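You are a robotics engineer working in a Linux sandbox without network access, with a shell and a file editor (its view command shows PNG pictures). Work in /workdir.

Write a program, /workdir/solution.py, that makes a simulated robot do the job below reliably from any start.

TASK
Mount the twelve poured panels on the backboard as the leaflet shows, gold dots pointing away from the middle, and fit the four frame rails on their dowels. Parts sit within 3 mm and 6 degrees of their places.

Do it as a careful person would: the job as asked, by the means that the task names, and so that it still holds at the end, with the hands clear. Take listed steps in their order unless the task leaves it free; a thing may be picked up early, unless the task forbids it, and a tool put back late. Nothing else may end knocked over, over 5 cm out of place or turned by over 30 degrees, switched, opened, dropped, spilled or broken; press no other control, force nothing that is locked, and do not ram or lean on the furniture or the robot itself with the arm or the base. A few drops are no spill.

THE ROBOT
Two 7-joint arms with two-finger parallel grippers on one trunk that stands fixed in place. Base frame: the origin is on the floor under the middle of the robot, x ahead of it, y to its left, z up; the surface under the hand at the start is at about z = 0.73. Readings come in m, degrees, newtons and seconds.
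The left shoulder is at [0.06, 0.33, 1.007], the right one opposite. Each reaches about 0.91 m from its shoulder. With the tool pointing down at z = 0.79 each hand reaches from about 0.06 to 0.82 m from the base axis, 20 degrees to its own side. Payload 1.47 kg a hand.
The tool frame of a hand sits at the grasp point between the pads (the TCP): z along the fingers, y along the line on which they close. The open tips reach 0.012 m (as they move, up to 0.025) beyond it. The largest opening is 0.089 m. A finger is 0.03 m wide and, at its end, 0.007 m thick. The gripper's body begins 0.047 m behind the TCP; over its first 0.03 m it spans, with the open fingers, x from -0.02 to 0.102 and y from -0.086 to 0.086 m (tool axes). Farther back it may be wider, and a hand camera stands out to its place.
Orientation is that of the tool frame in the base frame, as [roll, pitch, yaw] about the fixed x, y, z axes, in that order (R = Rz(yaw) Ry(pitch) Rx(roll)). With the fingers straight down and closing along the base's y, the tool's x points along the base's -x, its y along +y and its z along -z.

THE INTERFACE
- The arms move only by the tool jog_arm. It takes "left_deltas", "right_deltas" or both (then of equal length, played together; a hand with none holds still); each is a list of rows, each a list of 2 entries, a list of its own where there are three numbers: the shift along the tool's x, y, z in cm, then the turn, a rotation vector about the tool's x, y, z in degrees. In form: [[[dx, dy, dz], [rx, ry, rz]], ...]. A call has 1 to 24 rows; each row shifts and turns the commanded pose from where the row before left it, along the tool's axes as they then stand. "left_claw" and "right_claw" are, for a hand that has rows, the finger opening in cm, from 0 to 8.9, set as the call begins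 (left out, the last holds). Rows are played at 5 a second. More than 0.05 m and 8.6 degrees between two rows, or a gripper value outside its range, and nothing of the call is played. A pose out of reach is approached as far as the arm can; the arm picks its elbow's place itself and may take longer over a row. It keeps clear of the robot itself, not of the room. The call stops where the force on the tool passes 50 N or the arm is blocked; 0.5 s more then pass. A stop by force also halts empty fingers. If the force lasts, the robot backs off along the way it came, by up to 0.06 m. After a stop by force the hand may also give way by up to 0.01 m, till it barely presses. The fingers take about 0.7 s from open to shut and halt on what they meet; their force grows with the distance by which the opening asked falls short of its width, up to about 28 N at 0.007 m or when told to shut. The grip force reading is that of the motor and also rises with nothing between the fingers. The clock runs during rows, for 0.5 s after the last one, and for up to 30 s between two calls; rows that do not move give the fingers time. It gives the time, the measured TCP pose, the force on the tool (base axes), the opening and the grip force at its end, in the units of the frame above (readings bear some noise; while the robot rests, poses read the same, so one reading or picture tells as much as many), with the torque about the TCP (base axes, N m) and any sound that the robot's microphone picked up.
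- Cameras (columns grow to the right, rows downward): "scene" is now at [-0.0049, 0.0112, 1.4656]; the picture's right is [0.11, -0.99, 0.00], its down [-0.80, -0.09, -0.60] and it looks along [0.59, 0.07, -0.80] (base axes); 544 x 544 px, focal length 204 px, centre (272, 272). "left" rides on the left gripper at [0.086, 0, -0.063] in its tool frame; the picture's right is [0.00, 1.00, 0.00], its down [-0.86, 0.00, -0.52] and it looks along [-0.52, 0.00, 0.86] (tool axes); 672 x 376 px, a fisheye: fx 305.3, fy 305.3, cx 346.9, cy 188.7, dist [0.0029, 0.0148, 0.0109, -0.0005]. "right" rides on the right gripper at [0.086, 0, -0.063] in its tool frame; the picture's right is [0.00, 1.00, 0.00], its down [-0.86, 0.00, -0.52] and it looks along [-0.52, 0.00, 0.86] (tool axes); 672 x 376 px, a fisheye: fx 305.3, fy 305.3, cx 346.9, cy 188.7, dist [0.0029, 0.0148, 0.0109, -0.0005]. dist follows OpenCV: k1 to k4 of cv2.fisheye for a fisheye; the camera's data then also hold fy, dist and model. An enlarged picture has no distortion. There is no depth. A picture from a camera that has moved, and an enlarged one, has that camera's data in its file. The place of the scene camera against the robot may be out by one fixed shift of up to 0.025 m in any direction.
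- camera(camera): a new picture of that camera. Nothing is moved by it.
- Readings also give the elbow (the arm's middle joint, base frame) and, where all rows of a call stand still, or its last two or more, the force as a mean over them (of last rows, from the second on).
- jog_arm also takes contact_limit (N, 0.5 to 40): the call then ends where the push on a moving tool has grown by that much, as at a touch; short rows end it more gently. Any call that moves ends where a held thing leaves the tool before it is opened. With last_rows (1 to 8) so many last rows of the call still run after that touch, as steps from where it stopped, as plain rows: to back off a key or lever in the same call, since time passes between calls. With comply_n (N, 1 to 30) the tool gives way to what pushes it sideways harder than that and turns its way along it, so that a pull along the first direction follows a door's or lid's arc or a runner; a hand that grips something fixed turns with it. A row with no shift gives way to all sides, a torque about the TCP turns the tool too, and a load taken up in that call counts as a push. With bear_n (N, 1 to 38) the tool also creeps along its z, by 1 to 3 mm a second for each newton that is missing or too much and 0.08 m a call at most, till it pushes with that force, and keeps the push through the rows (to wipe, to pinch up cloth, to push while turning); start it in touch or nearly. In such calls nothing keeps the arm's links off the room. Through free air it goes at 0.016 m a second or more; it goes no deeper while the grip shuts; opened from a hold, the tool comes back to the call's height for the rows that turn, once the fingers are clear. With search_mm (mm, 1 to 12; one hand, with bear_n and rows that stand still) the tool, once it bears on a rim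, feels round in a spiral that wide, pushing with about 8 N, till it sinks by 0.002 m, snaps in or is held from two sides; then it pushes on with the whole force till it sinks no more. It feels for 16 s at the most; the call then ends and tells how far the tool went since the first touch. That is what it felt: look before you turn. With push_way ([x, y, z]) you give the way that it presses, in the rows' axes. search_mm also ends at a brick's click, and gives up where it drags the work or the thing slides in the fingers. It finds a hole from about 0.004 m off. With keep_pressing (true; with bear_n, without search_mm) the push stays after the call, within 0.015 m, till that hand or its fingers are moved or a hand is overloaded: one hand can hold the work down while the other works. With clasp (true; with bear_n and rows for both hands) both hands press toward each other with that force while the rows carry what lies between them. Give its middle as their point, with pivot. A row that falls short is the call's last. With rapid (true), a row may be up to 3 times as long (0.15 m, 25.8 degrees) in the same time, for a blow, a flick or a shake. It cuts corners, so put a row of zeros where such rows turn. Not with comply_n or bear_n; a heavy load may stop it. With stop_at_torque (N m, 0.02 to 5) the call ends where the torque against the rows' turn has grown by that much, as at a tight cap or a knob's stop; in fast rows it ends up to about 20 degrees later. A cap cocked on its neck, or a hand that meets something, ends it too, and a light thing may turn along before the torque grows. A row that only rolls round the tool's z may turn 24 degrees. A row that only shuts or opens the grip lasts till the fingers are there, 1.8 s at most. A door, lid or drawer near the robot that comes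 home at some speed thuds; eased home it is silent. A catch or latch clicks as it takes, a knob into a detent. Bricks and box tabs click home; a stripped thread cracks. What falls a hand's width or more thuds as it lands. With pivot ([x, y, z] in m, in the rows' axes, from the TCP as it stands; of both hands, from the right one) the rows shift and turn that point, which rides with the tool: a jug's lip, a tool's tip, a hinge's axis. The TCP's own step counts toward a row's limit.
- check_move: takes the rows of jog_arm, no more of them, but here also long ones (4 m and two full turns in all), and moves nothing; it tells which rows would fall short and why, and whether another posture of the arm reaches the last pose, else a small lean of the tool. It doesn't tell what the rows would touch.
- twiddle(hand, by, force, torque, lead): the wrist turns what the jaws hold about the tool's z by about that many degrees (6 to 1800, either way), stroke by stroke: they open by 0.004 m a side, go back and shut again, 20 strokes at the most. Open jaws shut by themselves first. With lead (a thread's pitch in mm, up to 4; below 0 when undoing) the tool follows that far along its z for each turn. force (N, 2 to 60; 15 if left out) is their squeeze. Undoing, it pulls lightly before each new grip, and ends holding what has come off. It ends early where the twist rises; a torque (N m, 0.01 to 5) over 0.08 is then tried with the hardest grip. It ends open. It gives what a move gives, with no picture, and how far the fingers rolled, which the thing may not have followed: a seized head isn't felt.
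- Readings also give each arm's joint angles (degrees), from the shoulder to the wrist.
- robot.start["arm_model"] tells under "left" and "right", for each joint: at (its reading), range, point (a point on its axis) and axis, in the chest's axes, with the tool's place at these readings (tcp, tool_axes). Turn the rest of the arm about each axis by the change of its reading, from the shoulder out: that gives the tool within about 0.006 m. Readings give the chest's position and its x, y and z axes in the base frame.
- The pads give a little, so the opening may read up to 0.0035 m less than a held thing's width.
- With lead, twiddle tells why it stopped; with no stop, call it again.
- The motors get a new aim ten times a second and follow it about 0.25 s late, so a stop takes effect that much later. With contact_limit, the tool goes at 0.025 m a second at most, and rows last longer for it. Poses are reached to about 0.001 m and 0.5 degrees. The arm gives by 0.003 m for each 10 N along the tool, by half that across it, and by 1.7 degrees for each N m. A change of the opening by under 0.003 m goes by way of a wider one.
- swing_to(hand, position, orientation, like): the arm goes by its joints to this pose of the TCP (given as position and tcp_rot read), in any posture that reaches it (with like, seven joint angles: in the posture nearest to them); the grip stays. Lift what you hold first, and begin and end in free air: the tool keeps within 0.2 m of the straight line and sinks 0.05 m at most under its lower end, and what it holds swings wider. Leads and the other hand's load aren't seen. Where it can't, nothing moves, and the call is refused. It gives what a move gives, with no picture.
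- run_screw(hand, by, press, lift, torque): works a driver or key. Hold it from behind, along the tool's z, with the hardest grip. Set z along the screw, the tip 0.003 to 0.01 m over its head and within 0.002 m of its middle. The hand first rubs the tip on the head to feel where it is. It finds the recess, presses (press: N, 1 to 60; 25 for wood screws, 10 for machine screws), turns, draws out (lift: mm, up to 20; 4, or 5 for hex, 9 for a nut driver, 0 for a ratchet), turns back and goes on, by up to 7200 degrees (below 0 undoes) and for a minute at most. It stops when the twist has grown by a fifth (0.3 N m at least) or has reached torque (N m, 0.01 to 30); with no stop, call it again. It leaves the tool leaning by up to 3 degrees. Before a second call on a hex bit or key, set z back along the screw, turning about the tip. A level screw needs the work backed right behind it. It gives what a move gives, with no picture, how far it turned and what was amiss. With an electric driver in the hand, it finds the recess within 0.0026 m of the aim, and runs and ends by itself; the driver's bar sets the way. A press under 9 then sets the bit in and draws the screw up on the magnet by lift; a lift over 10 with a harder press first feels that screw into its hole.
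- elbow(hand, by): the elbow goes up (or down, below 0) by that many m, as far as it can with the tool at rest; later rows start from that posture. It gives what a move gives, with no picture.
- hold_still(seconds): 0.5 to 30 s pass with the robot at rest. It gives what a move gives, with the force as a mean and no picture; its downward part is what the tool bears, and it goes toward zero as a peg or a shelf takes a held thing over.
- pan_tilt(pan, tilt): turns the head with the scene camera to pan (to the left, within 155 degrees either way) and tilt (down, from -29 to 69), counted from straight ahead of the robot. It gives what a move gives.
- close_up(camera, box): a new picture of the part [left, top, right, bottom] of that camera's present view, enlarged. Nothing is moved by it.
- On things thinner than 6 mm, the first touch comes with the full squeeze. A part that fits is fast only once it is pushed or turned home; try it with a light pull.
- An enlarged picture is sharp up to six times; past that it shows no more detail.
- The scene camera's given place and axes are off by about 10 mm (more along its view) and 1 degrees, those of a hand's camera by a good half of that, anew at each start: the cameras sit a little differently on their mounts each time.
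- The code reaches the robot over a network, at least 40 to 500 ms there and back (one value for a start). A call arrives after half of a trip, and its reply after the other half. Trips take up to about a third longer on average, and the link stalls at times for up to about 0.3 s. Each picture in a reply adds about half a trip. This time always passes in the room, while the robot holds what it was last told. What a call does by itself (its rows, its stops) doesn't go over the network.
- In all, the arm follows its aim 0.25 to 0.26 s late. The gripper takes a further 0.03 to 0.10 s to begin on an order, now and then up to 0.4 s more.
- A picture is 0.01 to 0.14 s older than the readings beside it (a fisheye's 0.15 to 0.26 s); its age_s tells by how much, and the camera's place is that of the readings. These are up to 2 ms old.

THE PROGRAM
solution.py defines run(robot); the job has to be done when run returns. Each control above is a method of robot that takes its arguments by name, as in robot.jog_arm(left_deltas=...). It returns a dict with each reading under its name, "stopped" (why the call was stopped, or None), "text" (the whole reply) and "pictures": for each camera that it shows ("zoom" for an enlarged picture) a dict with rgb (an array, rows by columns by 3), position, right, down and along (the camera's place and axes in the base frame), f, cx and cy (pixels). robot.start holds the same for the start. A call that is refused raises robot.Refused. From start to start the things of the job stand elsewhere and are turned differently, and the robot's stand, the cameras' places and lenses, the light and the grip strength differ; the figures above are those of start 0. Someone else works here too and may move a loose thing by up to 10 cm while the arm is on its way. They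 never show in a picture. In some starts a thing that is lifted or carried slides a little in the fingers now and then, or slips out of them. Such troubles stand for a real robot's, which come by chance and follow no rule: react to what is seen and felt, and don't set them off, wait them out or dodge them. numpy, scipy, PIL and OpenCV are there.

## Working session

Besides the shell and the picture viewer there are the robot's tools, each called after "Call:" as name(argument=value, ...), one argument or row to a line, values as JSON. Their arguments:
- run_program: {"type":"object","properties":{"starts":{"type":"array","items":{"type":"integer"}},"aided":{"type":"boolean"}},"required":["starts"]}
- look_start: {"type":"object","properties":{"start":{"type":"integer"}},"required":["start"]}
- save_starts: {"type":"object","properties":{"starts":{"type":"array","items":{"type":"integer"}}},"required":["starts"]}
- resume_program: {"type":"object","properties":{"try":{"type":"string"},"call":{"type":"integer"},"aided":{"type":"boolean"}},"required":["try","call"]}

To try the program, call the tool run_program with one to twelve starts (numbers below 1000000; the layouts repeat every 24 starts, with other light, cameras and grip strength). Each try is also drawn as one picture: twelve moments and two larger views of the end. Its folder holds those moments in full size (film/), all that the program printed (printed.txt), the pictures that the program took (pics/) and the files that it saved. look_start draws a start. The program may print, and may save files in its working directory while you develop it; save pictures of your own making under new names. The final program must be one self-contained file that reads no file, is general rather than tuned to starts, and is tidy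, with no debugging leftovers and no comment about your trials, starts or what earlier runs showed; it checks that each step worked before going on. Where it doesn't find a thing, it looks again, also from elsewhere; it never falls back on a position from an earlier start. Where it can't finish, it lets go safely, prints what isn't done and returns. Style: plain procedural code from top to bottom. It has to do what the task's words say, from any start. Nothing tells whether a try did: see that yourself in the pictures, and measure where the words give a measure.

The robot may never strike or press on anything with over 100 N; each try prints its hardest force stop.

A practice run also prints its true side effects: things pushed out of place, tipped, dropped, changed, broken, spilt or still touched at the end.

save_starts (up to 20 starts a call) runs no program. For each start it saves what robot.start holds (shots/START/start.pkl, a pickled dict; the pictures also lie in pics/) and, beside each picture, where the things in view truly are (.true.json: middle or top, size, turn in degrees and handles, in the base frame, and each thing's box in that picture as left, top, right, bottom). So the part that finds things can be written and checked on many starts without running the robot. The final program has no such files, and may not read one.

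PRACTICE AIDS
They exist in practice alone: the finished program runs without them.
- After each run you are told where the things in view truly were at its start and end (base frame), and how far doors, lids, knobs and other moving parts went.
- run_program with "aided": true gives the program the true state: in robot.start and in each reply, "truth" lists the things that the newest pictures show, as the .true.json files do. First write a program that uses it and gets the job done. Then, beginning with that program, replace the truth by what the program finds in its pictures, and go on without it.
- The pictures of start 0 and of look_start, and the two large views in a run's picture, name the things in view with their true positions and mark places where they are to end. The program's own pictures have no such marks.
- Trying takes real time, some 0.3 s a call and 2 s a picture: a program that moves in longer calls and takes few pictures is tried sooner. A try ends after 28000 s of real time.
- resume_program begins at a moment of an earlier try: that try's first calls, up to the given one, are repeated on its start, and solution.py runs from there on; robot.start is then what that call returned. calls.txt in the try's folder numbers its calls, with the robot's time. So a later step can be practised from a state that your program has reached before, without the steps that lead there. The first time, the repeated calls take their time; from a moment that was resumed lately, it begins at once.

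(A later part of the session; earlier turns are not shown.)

```bash
cd /workdir && cat src/p6_job.py src/p3d_survey.py; cat off.py
```

```text
# ---------------------------------------------------------------- the job

def list_places():
    """The places in the order of the work, each with the parts that suit it."""
    board = state["board"]
    places = [{"name": panel["name"], "pose": board @ shift(*cell) @ shift(z=PANEL[2]), "parts": [panel],
               "aside": np.zeros(3)} for panel, cell in zip(state["parts"], CELLS)]
    for name, half, x, y in (("far", LONG_RAIL, 0.108, 0), ("left", SHORT_RAIL, 0, 0.14),
                             ("right", SHORT_RAIL, 0, -0.14), ("near", LONG_RAIL, -0.108, 0)):
        places.append({"name": f"the {name} rail", "pose": board @ shift(x, y, half[2]) @ turn("z", 90 * (y == 0)),
                       "parts": [part for part in state["parts"] if part["half"] is half],
                       "aside": -0.003 * (x <= 0) * board[:3, 0]})
    return places


def is_in_place(part, place):
    if part["pose"] is None or not any(part is suited for suited in place["parts"]):
        return False
    errors = [six_of(inv(place["pose"] @ turn("z", spin)) @ part["pose"]) for spin in ((0,) if is_panel(part) else (0, 180))]
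    return any(norm(six[:2]) < 0.0026 and abs(six[2]) < 0.003 and norm(six[3:]) < np.radians(3.5) for six in errors)


def is_filled(place):
    return any(is_in_place(part, place) for part in place["parts"])


def is_loose(part):
    return not any(is_in_place(part, place) for place in state["places"])


def make_room(part, place):
    """Plans to lay aside a loose part that is close to this one or to its place; returns it with the plan."""
    outline = np.vstack([apply(pose, box_points(-part["half"], part["half"], 0.01)) for pose in (part["pose"], place["pose"])])
    near = [(gap(outline, [(other["pose"], other["half"])]), other) for other in state["parts"]
            if other is not part and other["pose"] is not None and is_loose(other)]
    for distance, other in sorted(near, key=lambda entry: entry[0]):
        if distance < 0.03:
            rests = [rest for rest in resting_places(other, side_of(other["pose"]))
                     if gap(outline, [(rest[1], other["half"])]) > 0.04]
            plan = rests and plan_move(other, other["pose"], rests[::1 + len(rests) // 30])
            if plan:
                return other, plan
    state["felt"] = []
    raise Trouble("there is no way to take it to its place")


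def advance(part, place):
    """Makes one move with a part toward its place, and looks at the outcome."""
    if not is_panel(part):
        measure_rail(part)
    if is_filled(place):
        return
    plan = plan_part(part, seats(part, place["pose"]))
    if plan is None:
        part, plan = make_room(part, place)
    plan = come_to(part, plan)
    if plan is None or is_filled(place):
        return
    pick_up(part, plan)
    hand = plan["hand"]
    if plan["then"] == "mount":
        seat(hand, plan["goal"], place["aside"])
    elif plan["then"] == "rest":
        set_down(hand, plan["goal"])
    else:
        hand = hand_over(hand)
        put_away(hand)
    see_again(part, hand)


def fill(place):
    """Works at a place until a part sits there, or until too much has gone wrong."""
    troubles = 0
    for _ in range(14):
        try:
            recover()
            for part in place["parts"]:
                if part["pose"] is None:
                    search(part)
            loose = [part for part in place["parts"] if is_loose(part)]
            if is_filled(place) or not loose or troubles > 5:
                return
            advance(min(loose, key=lambda part: np.min(move_costs(part, part["pose"], seats(part, place["pose"]))[1])
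                        if side_of(part["pose"]) == 0 else 50), place)
        except Trouble as trouble:
            print(f"{place['name']}: {trouble}")
            troubles += 1
            if isinstance(trouble, Blocked):
                recover()
                for part in state["parts"]:
                    if is_loose(part):
                        part["pose"] = None
                survey_table()


def run(robot):
    begin(robot)
    calibrate()
    read_leaflet()
    state["parts"] += [{"name": "rail", "half": half, "pose": None} for half in (LONG_RAIL, SHORT_RAIL) * 2]
    state["places"] = list_places()
    survey_table()
    for place in state["places"]:
        fill(place)
    recover()
    for hand in HANDS:
        park(hand)

# ---------------------------------------------------------------- finding the parts

def overlaps(pose, half, boxes):
    """Whether a box would share room with any of these."""
    return gap(apply(pose, box_points(-half, half, 0.01) * (0.9, 0.7, 0)), boxes) < -0.003


def is_free_for_panel(pose):
    return not overlaps(pose, PANEL, [box for box in part_boxes() if box[1] is PANEL])


def find_panels(views, panels):
    """Gives these panels their poses where the views (picture, area, half size) show them."""
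    spots = [(score, part, picture, rough) for picture, area, half in views
             for part, found in zip(panels, spot_panels(picture, area, half, panels)) for score, rough in found]
    tries = {part["name"]: 0 for part in panels}
    for _, part, picture, rough in sorted(spots, key=lambda spot: -spot[0]):
        if part["pose"] is None and tries[part["name"]] < 12 and is_free_for_panel(rough):
            tries[part["name"]] += 1
            pose, face, edges = fit_panel(picture, part, rough)
            if face > 0.45 and face + edges > 1.2 and is_free_for_panel(pose) and is_best_match(picture, part, pose):
                part["pose"] = pose


def find_rails(pictures, rails):
    """Gives these rails, all of one length, the poses of such rails in the pictures as aren't known yet."""
    half = rails[0]["half"]
    hidden = [(pose, size + 0.003) for pose, size in part_boxes()]
    fits = []
    for rough in spot_rails(pictures, half, hidden + [state["furniture"]["leaflet"]]):
        outline = apply(rough, box_points(-half, half, 0.03))
        showing = [picture for picture in pictures if np.isfinite(colours_at(picture, outline)).mean() > 0.25]
        if showing:
            fits.append(fit_lying_rail(showing, half, rough))
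    for pose, sides, end in sorted(fits, key=lambda fit: -fit[1] - fit[2]):
        missing = [rail for rail in rails if rail["pose"] is None]
        taken = part_boxes() + [(state["furniture"]["board"][0], BOARD + (0.004, 0.004, 0.004))]
        if missing and sides > 0.45 and sides + end > 1.05 and not overlaps(pose, half, taken):
            missing[0]["pose"] = pose


def survey(middles, half, distance):
    """Looks over areas of the table for all the parts whose places aren't known."""
    views = []
    for middle in middles:
        area = moved_to(state["board"], np.r_[middle[:2], state["board"][2, 3] - 0.002])
        for hand in nearer_first(middle):
            picture = look(hand, apply(area, corners(np.r_[half, 0])), distance)
            if picture:
                views.append((picture, area, half))
                break
    for size in (PANEL, LONG_RAIL, SHORT_RAIL):
        missing = [part for part in state["parts"] if part["half"] is size and part["pose"] is None]
        if missing and views and size is PANEL:
            find_panels(views, missing)
        elif missing and views:
            find_rails([picture for picture, _, _ in views], missing)


def survey_table(offset=0.0):
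    """Looks over the whole table; with an offset, from other places."""
    tiles = ((-0.14, 0.42), (0.08, 0.42), (0.08, 0.16), (-0.14, 0.16), (-0.14, -0.16), (0.08, -0.16), (0.08, -0.42), (-0.14, -0.42))
    survey(apply(state["board"], [(x - offset, y + offset, 0) for x, y in tiles]), np.array([0.13, 0.17]), 0.4 - offset)


def lose(part, near):
    part["pose"], part["lost at"] = None, np.array(near)


def search(part):
    """Looks for a part where it was last, then from beside that, then all over the table."""
    if "lost at" in part:
        reach = np.full(2, 0.11 + part["half"][0] / 2)
        survey([part["lost at"]], reach, 2.6 * reach[0])
        if part["pose"] is None:
            survey(part["lost at"] + corners(np.array([0.06, 0.08, 0]))[[0, 2, 6, 4]], reach, 2.6 * reach[0])
    for offset in (0.05, -0.02):
        if part["pose"] is None:
            survey_table(offset)
    if part["pose"] is None:
        raise Trouble("it isn't to be found")


def measure_rail(part):
    """Looks at a lying rail from both sides."""
    rough, half = part["pose"], part["half"]
    pictures = []
    for hand, side in itertools.product(nearer_first(rough[:3, 3]), (1, -1)):
        across = side * np.cross((0, 0, 1), rough[:3, 0])

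        def aslant(poses):
            sight = (poses @ state["mount"][hand])[:, :3, 3] - rough[:3, 3]
            return 8 * (sight @ across / norm(sight, axis=1) - 0.5) ** 2

        picture = len(pictures) < 2 and look(hand, apply(rough, corners(half + 0.015)), 0.22, aslant)
        pictures += [picture] if picture else []
    if not pictures:
        raise Trouble("no camera can be brought to see it")
    pose, sides, end = max(fit_lying_rail(pictures, half, rough), fit_rail(pictures, half, rough, LOOSE / 10, 0.006),
                           key=lambda fit: fit[1] + 0.3 * fit[2])
    if sides < 0.45 or end < 0.3:
        lose(part, rough[:3, 3])
        raise Trouble("it isn't where it was")
    pose = fit_rail(pictures, half, pose, LOOSE / 10, 0.002)[0]
    upright, upturned = sorted((pose, pose @ turn("x", 180)), key=tilt_of)
    least = HOLE_DARKNESS if tilt_of(upright) < 45 else hole_darkness(pictures, half, upright)
    part["pose"] = upturned if hole_darkness(pictures, half, upturned) > least else upright
import sys,pickle,time,glob
SRC=sorted(glob.glob('/workdir/src/p*.py'))
for f in SRC+['/workdir/devlib.py']: exec(compile(open(f).read(),f,'exec'))
np.set_printoptions(suppress=True,linewidth=160,precision=4)
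def load(run):
    d=glob.glob(f'/workdir/runs/{run}*')[0]; R=pickle.load(open(d+'/rec.pkl','rb')); n=int(d.split('start')[-1])
    st=pickle.load(open(f'/workdir/shots/{n%24}/start.pkl','rb'))
    state.clear(); state.update(reply=st,parts=[],felt=[]); learn_arms(st); learn_cameras(st)
    state.update(R['state']); state['mount']['scene']=np.eye(4)
    for p in R['pics']:
        p['rgb']=cv2.imdecode(p.pop('png'),1); p['smooth']={}
        p['pose']=p['base']@state['mount'][p['camera']]
    R['n']=n
    if 'balance' not in R['state']:
        for c in ('left','right','scene'):
            g=[]
            for p in R['pics']:
                if p['camera']==c and p['tag']=='cal':
                    g.append(np.nanmedian(sample(cv2.blur(p['rgb'].astype(np.float32),(9,9)),project(p,apply(state['board'],CELLS[:8]-(PITCH/2,0,0)))),0))
            if g: state['balance'][c]=g[-1].mean()/g[-1]
    if 'faces' in R:
        for p,f in zip(state['parts'],R['faces']): p['face']=f
    return R
def save(name,im): cv2.imwrite('/workdir/v/'+name+'.png',np.clip(np.nan_to_num(im),0,255).astype(np.uint8)[...,::-1] if im.ndim==3 else np.clip(np.nan_to_num(im),0,255).astype(np.uint8))
def sheet(name,ims,cols,size=None):
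    size=size or ims[0].shape[1::-1]
    ims=[cv2.resize(np.clip(np.nan_to_num(i if i.ndim==3 else np.dstack([i]*3)),0,255).astype(np.uint8),size,interpolation=cv2.INTER_AREA) for i in ims]
    ims+=[ims[0]*0]*(-len(ims)%cols)
    save(name,np.vstack([np.hstack(ims[k:k+cols]) for k in range(0,len(ims),cols)]))
def recal(R):
    P=[p for p in R['pics'] if p['tag']=='cal' and p['camera']!='scene']
    for c in HANDS:
        p=[p for p in P if p['camera']==c][0]; state['mount'][c]=inv(p['base'])@camera_pose(p)
    state['mount']['scene']=np.eye(4)
    for p in P: p['pose']=p['base']@state['mount'][p['camera']]
    P=[p for p in P if shows_board(p)]; m=fit_cameras(P)
    for p in R['pics']: p['pose']=p['base']@state['mount'][p['camera']]; p['smooth']={}
    return m
def perr(pose,t):
    yaw=np.degrees(np.arctan2(pose[1,0]-pose[0,1],pose[0,0]+pose[1,1]))
    e=(yaw-t['yaw']-(0 if 'rail' in t['name'] else 90)+180)%360-180
    if 'rail' in t['name']: e=(np.degrees(np.arctan2(pose[1,0],pose[0,0]))-t['yaw']+90)%180-90
    return np.r_[1000*(pose[:3,3]-t['centre']),e,tilt_of(pose),t['tilt']].round(1)

RUNS=['009_start44','009_start46']+['011_start%d'%n for n in (41,30,39,31,28,33)]
TILES=((0.42,-0.14),(0.42,0.08),(0.17,0.08),(0.17,-0.14),(-0.17,-0.14),(-0.17,0.08),(-0.42,0.08),(-0.42,-0.14))
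def rerr(pose,R):
    t=min([t for t in R['truth'] if 'rail' in t['name']],key=lambda t:norm(pose[:3,3]-t['centre']))
    e=1000*(pose[:3,3]-t['centre']); ax=pose[:3,0]
    return f"{t['name'][:5]} al{e@ax:5.1f} ac{e@np.cross([0,0,1],ax):5.1f} z{e[2]:5.1f} yaw{perr(pose,t)[3]:5.1f} tilt {tilt_of(pose):3.0f}/{t['tilt']:3.0f}"
def draw_rail(p,half,pose,reach=0.0015):
    im=p['rgb'].copy(); _,pts,found=rail_edges(p,half,pose,reach)
    e=np.abs(edge_errors(p,apply(pose,pts),found))
    for u,v,c,x in zip(project(p,apply(pose,pts)),found[0],found[2],e):
        cv2.circle(im,tuple(u.round().astype(int)),3,(0,255,0) if c>0.5 and x<0.7 else (255,0,0) if c<=0.5 else (0,0,255),-1)
    return im
```

Call:
run_program(
  starts=[54,60,65,68,70,63,52,57],
  aided=true,
)

```text
start 54: the program ran to its end; ended at 1788 s after 1023 calls; force stops 0; side effects: none; picture: runs/014_start54/film.png
truly, at the start (base frame, m): purple poured panel middle [0.596, -0.35, 0.749], turned 98.0 degrees; blue poured panel middle [0.735, 0.424, 0.749], turned 161.0 degrees; teal poured panel middle [0.813, -0.402, 0.749], turned -33.0 degrees; green poured panel middle [0.659, 0.447, 0.747], turned -102.0 degrees; pink poured panel middle [0.689, -0.371, 0.749], turned -17.0 degrees; black poured panel middle [0.653, 0.347, 0.749], turned -173.0 degrees; white poured panel middle [0.849, -0.274, 0.744], turned -30.0 degrees; yellow poured panel middle [0.568, 0.312, 0.749], turned -45.0 degrees; red poured panel middle [0.718, 0.276, 0.749], turned -8.0 degrees; orange poured panel middle [0.677, -0.448, 0.747], turned 172.0 degrees; brown poured panel middle [0.556, 0.412, 0.749], turned 120.0 degrees; grey poured panel middle [0.584, -0.432, 0.749], turned 162.0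 degrees; long frame rail middle [0.51, 0.165, 0.755], turned -90.0 degrees; long frame rail middle [0.51, -0.165, 0.755], turned -90.0 degrees; short frame rail middle [0.849, 0.319, 0.751], turned -61.0 degrees; short frame rail middle [0.68, -0.2, 0.755], turned 0.0 degrees
truly, at the end (base frame, m): purple poured panel middle [0.759, 0.096, 0.759], turned -90.0 degrees; blue poured panel middle [0.759, 0.032, 0.759], turned -91.0 degrees; teal poured panel middle [0.759, -0.032, 0.759], turned -88.0 degrees; green poured panel middle [0.76, -0.096, 0.759], turned -90.0 degrees; pink poured panel middle [0.695, 0.096, 0.759], turned -90.0 degrees; black poured panel middle [0.695, 0.032, 0.759], turned -90.0 degrees; white poured panel middle [0.695, -0.032, 0.759], turned -90.0 degrees; yellow poured panel middle [0.695, -0.096, 0.759], turned -90.0 degrees; red poured panel middle [0.63, 0.096, 0.759], turned -89.0 degrees; orange poured panel middle [0.631, 0.032, 0.759], turned -90.0 degrees; brown poured panel middle [0.631, -0.032, 0.759], turned -90.0 degrees; grey poured panel middle [0.632, -0.096, 0.759], turned -90.0 degrees; long frame rail middle [0.803, 0.001, 0.765], turned -90.0 degrees; long frame rail middle [0.587, 0.0, 0.765], turned 90.0 degrees; short frame rail middle [0.696, -0.14, 0.765], turned 0.0 degrees; short frame rail middle [0.695, 0.14, 0.765], turned 0.0 degrees
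panel 2 of row 2: it has slipped out
panel 3 of row 2: a finger met something on the way down
the far rail: it isn't where it was
the right rail: it doesn't go on its pegs

start 60: the program ran to its end; ended at 1313 s after 838 calls; force stops 0; side effects: none; picture: runs/014_start60/film.png
truly, at the start (base frame, m): purple poured panel middle [0.661, -0.216, 0.749], turned -21.0 degrees; blue poured panel middle [0.755, 0.532, 0.749], turned 72.0 degrees; teal poured panel middle [0.838, -0.2, 0.745], turned 128.0 degrees; green poured panel middle [0.505, 0.511, 0.749], turned -84.0 degrees; pink poured panel middle [0.826, -0.118, 0.747], turned 87.0 degrees; black poured panel middle [0.591, 0.451, 0.749], turned -37.0 degrees; white poured panel middle [0.789, -0.317, 0.749], turned -50.0 degrees; yellow poured panel middle [0.698, 0.424, 0.749], turned 8.0 degrees; red poured panel middle [0.778, 0.369, 0.749], turned -148.0 degrees; orange poured panel middle [0.604, -0.332, 0.749], turned 174.0 degrees; brown poured panel middle [0.649, 0.529, 0.749], turned 177.0 degrees; grey poured panel middle [0.58, -0.165, 0.749], turned -177.0 degrees; long frame rail middle [0.51, 0.265, 0.755], turned -90.0 degrees; long frame rail middle [0.483, -0.188, 0.755], turned -98.0 degrees; short frame rail middle [0.68, 0.3, 0.755], turned 0.0 degrees; short frame rail middle [0.68, -0.1, 0.755], turned 0.0 degrees
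truly, at the end (base frame, m): purple poured panel middle [0.759, 0.196, 0.759], turned -90.0 degrees; blue poured panel middle [0.759, 0.132, 0.759], turned -90.0 degrees; teal poured panel middle [0.758, 0.068, 0.759], turned -90.0 degrees; green poured panel middle [0.759, 0.004, 0.759], turned -91.0 degrees; pink poured panel middle [0.696, 0.196, 0.759], turned -90.0 degrees; black poured panel middle [0.695, 0.132, 0.759], turned -91.0 degrees; white poured panel middle [0.695, 0.068, 0.759], turned -90.0 degrees; yellow poured panel middle [0.695, 0.004, 0.759], turned -90.0 degrees; red poured panel middle [0.631, 0.197, 0.759], turned -90.0 degrees; orange poured panel middle [0.631, 0.132, 0.759], turned -90.0 degrees; brown poured panel middle [0.63, 0.069, 0.759], turned -90.0 degrees; grey poured panel middle [0.63, 0.005, 0.759], turned -90.0 degrees; long frame rail middle [0.803, 0.1, 0.765], turned 90.0 degrees; long frame rail middle [0.587, 0.101, 0.765], turned -90.0 degrees; short frame rail middle [0.696, 0.24, 0.765], turned 0.0 degrees; short frame rail middle [0.694, -0.04, 0.765], turned 0.0 degrees
panel 1 of row 2: the right hand was stopped: stopped (right hand): the held thing left the tool; the commanded pose is now the measured one
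the far rail: it isn't where it was

start 65: the program ran to its end; ended at 1590 s after 930 calls; force stops 0; side effects: none; picture: runs/014_start65/film.png
truly, at the start (base frame, m): purple poured panel middle [0.577, -0.256, 0.749], turned 176.0 degrees; blue poured panel middle [0.797, 0.412, 0.744], turned -33.0 degrees; teal poured panel middle [0.631, -0.347, 0.747], turned 17.0 degrees; green poured panel middle [0.752, 0.53, 0.749], turned 154.0 degrees; pink poured panel middle [0.522, -0.333, 0.749], turned -143.0 degrees; black poured panel middle [0.53, 0.365, 0.749], turned -87.0 degrees; white poured panel middle [0.703, -0.275, 0.749], turned -97.0 degrees; yellow poured panel middle [0.618, 0.512, 0.749], turned 126.0 degrees; red poured panel middle [0.65, 0.351, 0.749], turned 5.0 degrees; orange poured panel middle [0.753, -0.156, 0.749], turned -103.0 degrees; brown poured panel middle [0.529, 0.495, 0.749], turned -156.0 degrees; grey poured panel middle [0.549, -0.175, 0.749], turned 3.0 degrees; long frame rail middle [0.411, 0.351, 0.739], turned 89.0 degrees; long frame rail middle [0.46, -0.065, 0.755], turned -90.0 degrees; short frame rail middle [0.626, 0.273, 0.755], turned -179.0 degrees; short frame rail middle [0.63, -0.1, 0.755], turned 0.0 degrees
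truly, at the end (base frame, m): purple poured panel middle [0.709, 0.196, 0.759], turned -90.0 degrees; blue poured panel middle [0.709, 0.133, 0.759], turned -91.0 degrees; teal poured panel middle [0.709, 0.069, 0.759], turned -90.0 degrees; green poured panel middle [0.71, 0.004, 0.759], turned -90.0 degrees; pink poured panel middle [0.646, 0.197, 0.759], turned -90.0 degrees; black poured panel middle [0.53, 0.365, 0.749], turned -87.0 degrees; white poured panel middle [0.646, 0.069, 0.759], turned -90.0 degrees; yellow poured panel middle [0.646, 0.004, 0.759], turned -90.0 degrees; red poured panel middle [0.581, 0.197, 0.759], turned -90.0 degrees; orange poured panel middle [0.581, 0.132, 0.759], turned -90.0 degrees; brown poured panel middle [0.581, 0.069, 0.759], turned -90.0 degrees; grey poured panel middle [0.582, 0.004, 0.759], turned -90.0 degrees; long frame rail middle [0.537, 0.1, 0.765], turned 90.0 degrees; long frame rail middle [0.754, 0.1, 0.765], turned -90.0 degrees; short frame rail middle [0.646, 0.24, 0.765], turned -180.0 degrees; short frame rail middle [0.646, -0.039, 0.765], turned 0.0 degrees
panel 3 of row 1: it can't be set down as it is held
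panel 2 of row 2: the right hand finds no clear way
panel 2 of row 2: the right hand finds no clear way
panel 2 of row 2: the right hand finds no clear way
panel 2 of row 2: the right hand finds no clear way
panel 2 of row 2: the right hand finds no clear way
panel 2 of row 2: the right hand finds no clear way
the far rail: the left hand finds no clear way
the far rail: the left hand finds no clear way
the right rail: it isn't where it was

start 68: the program ran to its end; ended at 1302 s after 829 calls; force stops 0; side effects: none; picture: runs/014_start68/film.png
truly, at the start (base frame, m): purple poured panel middle [0.567, -0.154, 0.749], turned 161.0 degrees; blue poured panel middle [0.664, 0.476, 0.749], turned -178.0 degrees; teal poured panel middle [0.483, -0.388, 0.749], turned -8.0 degrees; green poured panel middle [0.579, 0.435, 0.749], turned -160.0 degrees; pink poured panel middle [0.48, -0.3, 0.749], turned -177.0 degrees; black poured panel middle [0.583, 0.322, 0.749], turned -142.0 degrees; white poured panel middle [0.612, -0.287, 0.749], turned -110.0 degrees; yellow poured panel middle [0.705, 0.404, 0.749], turned 102.0 degrees; red poured panel middle [0.395, 0.439, 0.749], turned -116.0 degrees; orange poured panel middle [0.733, -0.209, 0.746], turned 35.0 degrees; brown poured panel middle [0.481, 0.474, 0.749], turned 81.0 degrees; grey poured panel middle [0.486, -0.172, 0.749], turned 54.0 degrees; long frame rail middle [0.41, 0.215, 0.755], turned -90.0 degrees; long frame rail middle [0.402, -0.225, 0.755], turned -84.0 degrees; short frame rail middle [0.58, 0.25, 0.755], turned 0.0 degrees; short frame rail middle [0.651, -0.425, 0.739], turned 2.0 degrees
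truly, at the end (base frame, m): purple poured panel middle [0.66, 0.145, 0.759], turned -90.0 degrees; blue poured panel middle [0.66, 0.081, 0.759], turned -90.0 degrees; teal poured panel middle [0.66, 0.017, 0.759], turned -90.0 degrees; green poured panel middle [0.66, -0.047, 0.759], turned -90.0 degrees; pink poured panel middle [0.596, 0.145, 0.759], turned -90.0 degrees; black poured panel middle [0.595, 0.081, 0.759], turned -90.0 degrees; white poured panel middle [0.595, 0.017, 0.759], turned -90.0 degrees; yellow poured panel middle [0.595, -0.047, 0.759], turned -90.0 degrees; red poured panel middle [0.531, 0.146, 0.759], turned -90.0 degrees; orange poured panel middle [0.531, 0.082, 0.759], turned -90.0 degrees; brown poured panel middle [0.531, 0.018, 0.759], turned -90.0 degrees; grey poured panel middle [0.532, -0.047, 0.759], turned -90.0 degrees; long frame rail middle [0.704, 0.049, 0.765], turned 90.0 degrees; long frame rail middle [0.487, 0.049, 0.765], turned 90.0 degrees; short frame rail middle [0.596, 0.19, 0.765], turned 0.0 degrees; short frame rail middle [0.596, -0.09, 0.765], turned 0.0 degrees
panel 2 of row 3: the right hand was stopped: stopped (right hand): the held thing left the tool; the commanded pose is now the measured one
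the right rail: a finger met something on the way down

start 70: the program ran to its end; ended at 1436 s after 817 calls; force stops 0; side effects: none; picture: runs/014_start70/film.png
truly, at the start (base frame, m): purple poured panel middle [0.584, -0.198, 0.749], turned -177.0 degrees; blue poured panel middle [0.615, 0.247, 0.749], turned 100.0 degrees; teal poured panel middle [0.623, -0.333, 0.749], turned -156.0 degrees; green poured panel middle [0.525, 0.333, 0.749], turned 85.0 degrees; pink poured panel middle [0.778, -0.315, 0.746], turned 90.0 degrees; black poured panel middle [0.441, 0.446, 0.749], turned -118.0 degrees; white poured panel middle [0.541, -0.309, 0.749], turned 94.0 degrees; yellow poured panel middle [0.721, 0.484, 0.749], turned -141.0 degrees; red poured panel middle [0.59, 0.483, 0.749], turned 96.0 degrees; orange poured panel middle [0.702, -0.314, 0.749], turned 9.0 degrees; brown poured panel middle [0.741, 0.282, 0.749], turned -177.0 degrees; grey poured panel middle [0.45, -0.314, 0.749], turned 33.0 degrees; long frame rail middle [0.46, 0.215, 0.755], turned -90.0 degrees; long frame rail middle [0.46, -0.115, 0.755], turned -90.0 degrees; short frame rail middle [0.806, 0.418, 0.739], turned 83.0 degrees; short frame rail middle [0.63, -0.15, 0.755], turned 0.0 degrees
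truly, at the end (base frame, m): purple poured panel middle [0.584, -0.2, 0.749], turned -179.0 degrees; blue poured panel middle [0.71, 0.082, 0.759], turned -90.0 degrees; teal poured panel middle [0.71, 0.018, 0.759], turned -90.0 degrees; green poured panel middle [0.71, -0.046, 0.759], turned -90.0 degrees; pink poured panel middle [0.646, 0.146, 0.759], turned -90.0 degrees; black poured panel middle [0.646, 0.082, 0.759], turned -90.0 degrees; white poured panel middle [0.646, 0.018, 0.759], turned -90.0 degrees; yellow poured panel middle [0.646, -0.046, 0.759], turned -90.0 degrees; red poured panel middle [0.582, 0.146, 0.759], turned -90.0 degrees; orange poured panel middle [0.582, 0.082, 0.759], turned -90.0 degrees; brown poured panel middle [0.582, 0.018, 0.759], turned -90.0 degrees; grey poured panel middle [0.582, -0.046, 0.759], turned -90.0 degrees; long frame rail middle [0.538, 0.05, 0.765], turned 90.0 degrees; long frame rail middle [0.754, 0.05, 0.765], turned -90.0 degrees; short frame rail middle [0.646, -0.09, 0.765], turned 0.0 degrees; short frame rail middle [0.646, 0.19, 0.765], turned 180.0 degrees
panel 1 of row 1: there is no way to take it to its place
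panel 1 of row 1: there is no way to take it to its place
panel 1 of row 1: there is no way to take it to its place
panel 1 of row 1: there is no way to take it to its place
panel 1 of row 1: there is no way to take it to its place
panel 1 of row 1: there is no way to take it to its place
panel 2 of row 1: the fingers didn't close on it
the near rail: the right hand finds no clear way
the near rail: the right hand finds no clear way

start 63: the program ran to its end; ended at 1079 s after 710 calls; force stops 0; side effects: none; picture: runs/014_start63/film.png
truly, at the start (base frame, m): purple poured panel middle [0.694, -0.245, 0.744], turned -19.0 degrees; blue poured panel middle [0.69, 0.309, 0.745], turned 134.0 degrees; teal poured panel middle [0.512, -0.364, 0.749], turned 41.0 degrees; green poured panel middle [0.353, 0.453, 0.749], turned 93.0 degrees; pink poured panel middle [0.661, -0.151, 0.749], turned 67.0 degrees; black poured panel middle [0.43, 0.315, 0.749], turned -87.0 degrees; white poured panel middle [0.421, -0.25, 0.749], turned 59.0 degrees; yellow poured panel middle [0.659, 0.451, 0.749], turned 82.0 degrees; red poured panel middle [0.548, 0.404, 0.749], turned 95.0 degrees; orange poured panel middle [0.565, -0.215, 0.749], turned -25.0 degrees; brown poured panel middle [0.469, 0.441, 0.749], turned 141.0 degrees; grey poured panel middle [0.498, -0.289, 0.749], turned -95.0 degrees; long frame rail middle [0.36, 0.215, 0.755], turned -90.0 degrees; long frame rail middle [0.36, -0.325, 0.755], turned -91.0 degrees; short frame rail middle [0.484, 0.257, 0.755], turned -177.0 degrees; short frame rail middle [0.368, -0.05, 0.755], turned -99.0 degrees
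truly, at the end (base frame, m): purple poured panel middle [0.609, 0.147, 0.759], turned -90.0 degrees; blue poured panel middle [0.609, 0.083, 0.759], turned -90.0 degrees; teal poured panel middle [0.609, 0.019, 0.759], turned -90.0 degrees; green poured panel middle [0.609, -0.046, 0.759], turned -90.0 degrees; pink poured panel middle [0.545, 0.147, 0.759], turned -90.0 degrees; black poured panel middle [0.545, 0.082, 0.759], turned -90.0 degrees; white poured panel middle [0.545, 0.019, 0.759], turned -90.0 degrees; yellow poured panel middle [0.546, -0.046, 0.759], turned -90.0 degrees; red poured panel middle [0.48, 0.146, 0.759], turned -90.0 degrees; orange poured panel middle [0.481, 0.082, 0.759], turned -90.0 degrees; brown poured panel middle [0.481, 0.018, 0.759], turned -90.0 degrees; grey poured panel middle [0.481, -0.046, 0.759], turned -90.0 degrees; long frame rail middle [0.653, 0.051, 0.765], turned 90.0 degrees; long frame rail middle [0.437, 0.05, 0.765], turned -90.0 degrees; short frame rail middle [0.545, -0.09, 0.765], turned 0.0 degrees; short frame rail middle [0.545, 0.19, 0.765], turned 0.0 degrees

start 52: the program ran to its end; ended at 1216 s after 771 calls; force stops 0; side effects: none; picture: runs/014_start52/film.png
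truly, at the start (base frame, m): purple poured panel middle [0.738, -0.119, 0.744], turned 1.0 degrees; blue poured panel middle [0.393, 0.513, 0.749], turned -165.0 degrees; teal poured panel middle [0.553, -0.121, 0.749], turned -84.0 degrees; green poured panel middle [0.483, 0.517, 0.749], turned 168.0 degrees; pink poured panel middle [0.639, -0.28, 0.749], turned 83.0 degrees; black poured panel middle [0.559, 0.417, 0.749], turned 21.0 degrees; white poured panel middle [0.732, -0.198, 0.746], turned 75.0 degrees; yellow poured panel middle [0.692, 0.544, 0.749], turned 156.0 degrees; red poured panel middle [0.578, 0.57, 0.749], turned 17.0 degrees; orange poured panel middle [0.482, -0.225, 0.749], turned -88.0 degrees; brown poured panel middle [0.657, 0.426, 0.749], turned -53.0 degrees; grey poured panel middle [0.48, -0.115, 0.749], turned -177.0 degrees; long frame rail middle [0.364, 0.237, 0.744], turned 92.0 degrees; long frame rail middle [0.39, -0.137, 0.755], turned 96.0 degrees; short frame rail middle [0.452, 0.194, 0.755], turned -88.0 degrees; short frame rail middle [0.58, -0.05, 0.755], turned 0.0 degrees
truly, at the end (base frame, m): purple poured panel middle [0.66, 0.246, 0.759], turned -90.0 degrees; blue poured panel middle [0.66, 0.182, 0.759], turned -90.0 degrees; teal poured panel middle [0.66, 0.118, 0.759], turned -90.0 degrees; green poured panel middle [0.66, 0.054, 0.759], turned -90.0 degrees; pink poured panel middle [0.596, 0.246, 0.759], turned -90.0 degrees; black poured panel middle [0.596, 0.182, 0.759], turned -90.0 degrees; white poured panel middle [0.596, 0.118, 0.759], turned -90.0 degrees; yellow poured panel middle [0.596, 0.054, 0.759], turned -90.0 degrees; red poured panel middle [0.532, 0.246, 0.759], turned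 -90.0 degrees; orange poured panel middle [0.532, 0.182, 0.759], turned -90.0 degrees; brown poured panel middle [0.532, 0.118, 0.759], turned -90.0 degrees; grey poured panel middle [0.532, 0.054, 0.759], turned -90.0 degrees; long frame rail middle [0.488, 0.15, 0.765], turned -90.0 degrees; long frame rail middle [0.704, 0.15, 0.765], turned 90.0 degrees; short frame rail middle [0.596, 0.29, 0.765], turned 0.0 degrees; short frame rail middle [0.596, 0.01, 0.765], turned 180.0 degrees
panel 1 of row 1: the fingers didn't close on it

start 57: the program ran to its end; ended at 1188 s after 718 calls; force stops 0; side effects: none; picture: runs/014_start57/film.png
truly, at the start (base frame, m): purple poured panel middle [0.73, -0.225, 0.747], turned -36.0 degrees; blue poured panel middle [0.492, 0.357, 0.749], turned 85.0 degrees; teal poured panel middle [0.48, -0.388, 0.749], turned 133.0 degrees; green poured panel middle [0.561, 0.437, 0.749], turned -66.0 degrees; pink poured panel middle [0.461, -0.264, 0.749], turned -12.0 degrees; black poured panel middle [0.386, 0.42, 0.749], turned -171.0 degrees; white poured panel middle [0.538, -0.219, 0.749], turned -63.0 degrees; yellow poured panel middle [0.748, 0.306, 0.738], turned 95.0 degrees; red poured panel middle [0.674, 0.5, 0.747], turned -157.0 degrees; orange poured panel middle [0.614, -0.223, 0.749], turned 86.0 degrees; brown poured panel middle [0.471, 0.471, 0.749], turned -107.0 degrees; grey poured panel middle [0.573, -0.387, 0.749], turned -56.0 degrees; long frame rail middle [0.41, 0.215, 0.755], turned -90.0 degrees; long frame rail middle [0.41, -0.115, 0.755], turned -90.0 degrees; short frame rail middle [0.607, 0.244, 0.755], turned 175.0 degrees; short frame rail middle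 [0.58, -0.15, 0.755], turned 0.0 degrees
truly, at the end (base frame, m): purple poured panel middle [0.66, 0.146, 0.759], turned -90.0 degrees; blue poured panel middle [0.659, 0.082, 0.759], turned -90.0 degrees; teal poured panel middle [0.66, 0.018, 0.759], turned -90.0 degrees; green poured panel middle [0.659, -0.046, 0.759], turned -90.0 degrees; pink poured panel middle [0.595, 0.146, 0.759], turned -90.0 degrees; black poured panel middle [0.595, 0.082, 0.759], turned -90.0 degrees; white poured panel middle [0.595, 0.018, 0.759], turned -90.0 degrees; yellow poured panel middle [0.596, -0.046, 0.759], turned -90.0 degrees; red poured panel middle [0.532, 0.147, 0.759], turned -90.0 degrees; orange poured panel middle [0.531, 0.083, 0.759], turned -90.0 degrees; brown poured panel middle [0.531, 0.018, 0.759], turned -90.0 degrees; grey poured panel middle [0.531, -0.046, 0.759], turned -90.0 degrees; long frame rail middle [0.488, 0.05, 0.765], turned -90.0 degrees; long frame rail middle [0.703, 0.049, 0.765], turned -90.0 degrees; short frame rail middle [0.596, -0.09, 0.765], turned 180.0 degrees; short frame rail middle [0.596, 0.19, 0.765], turned 0.0 degrees
```

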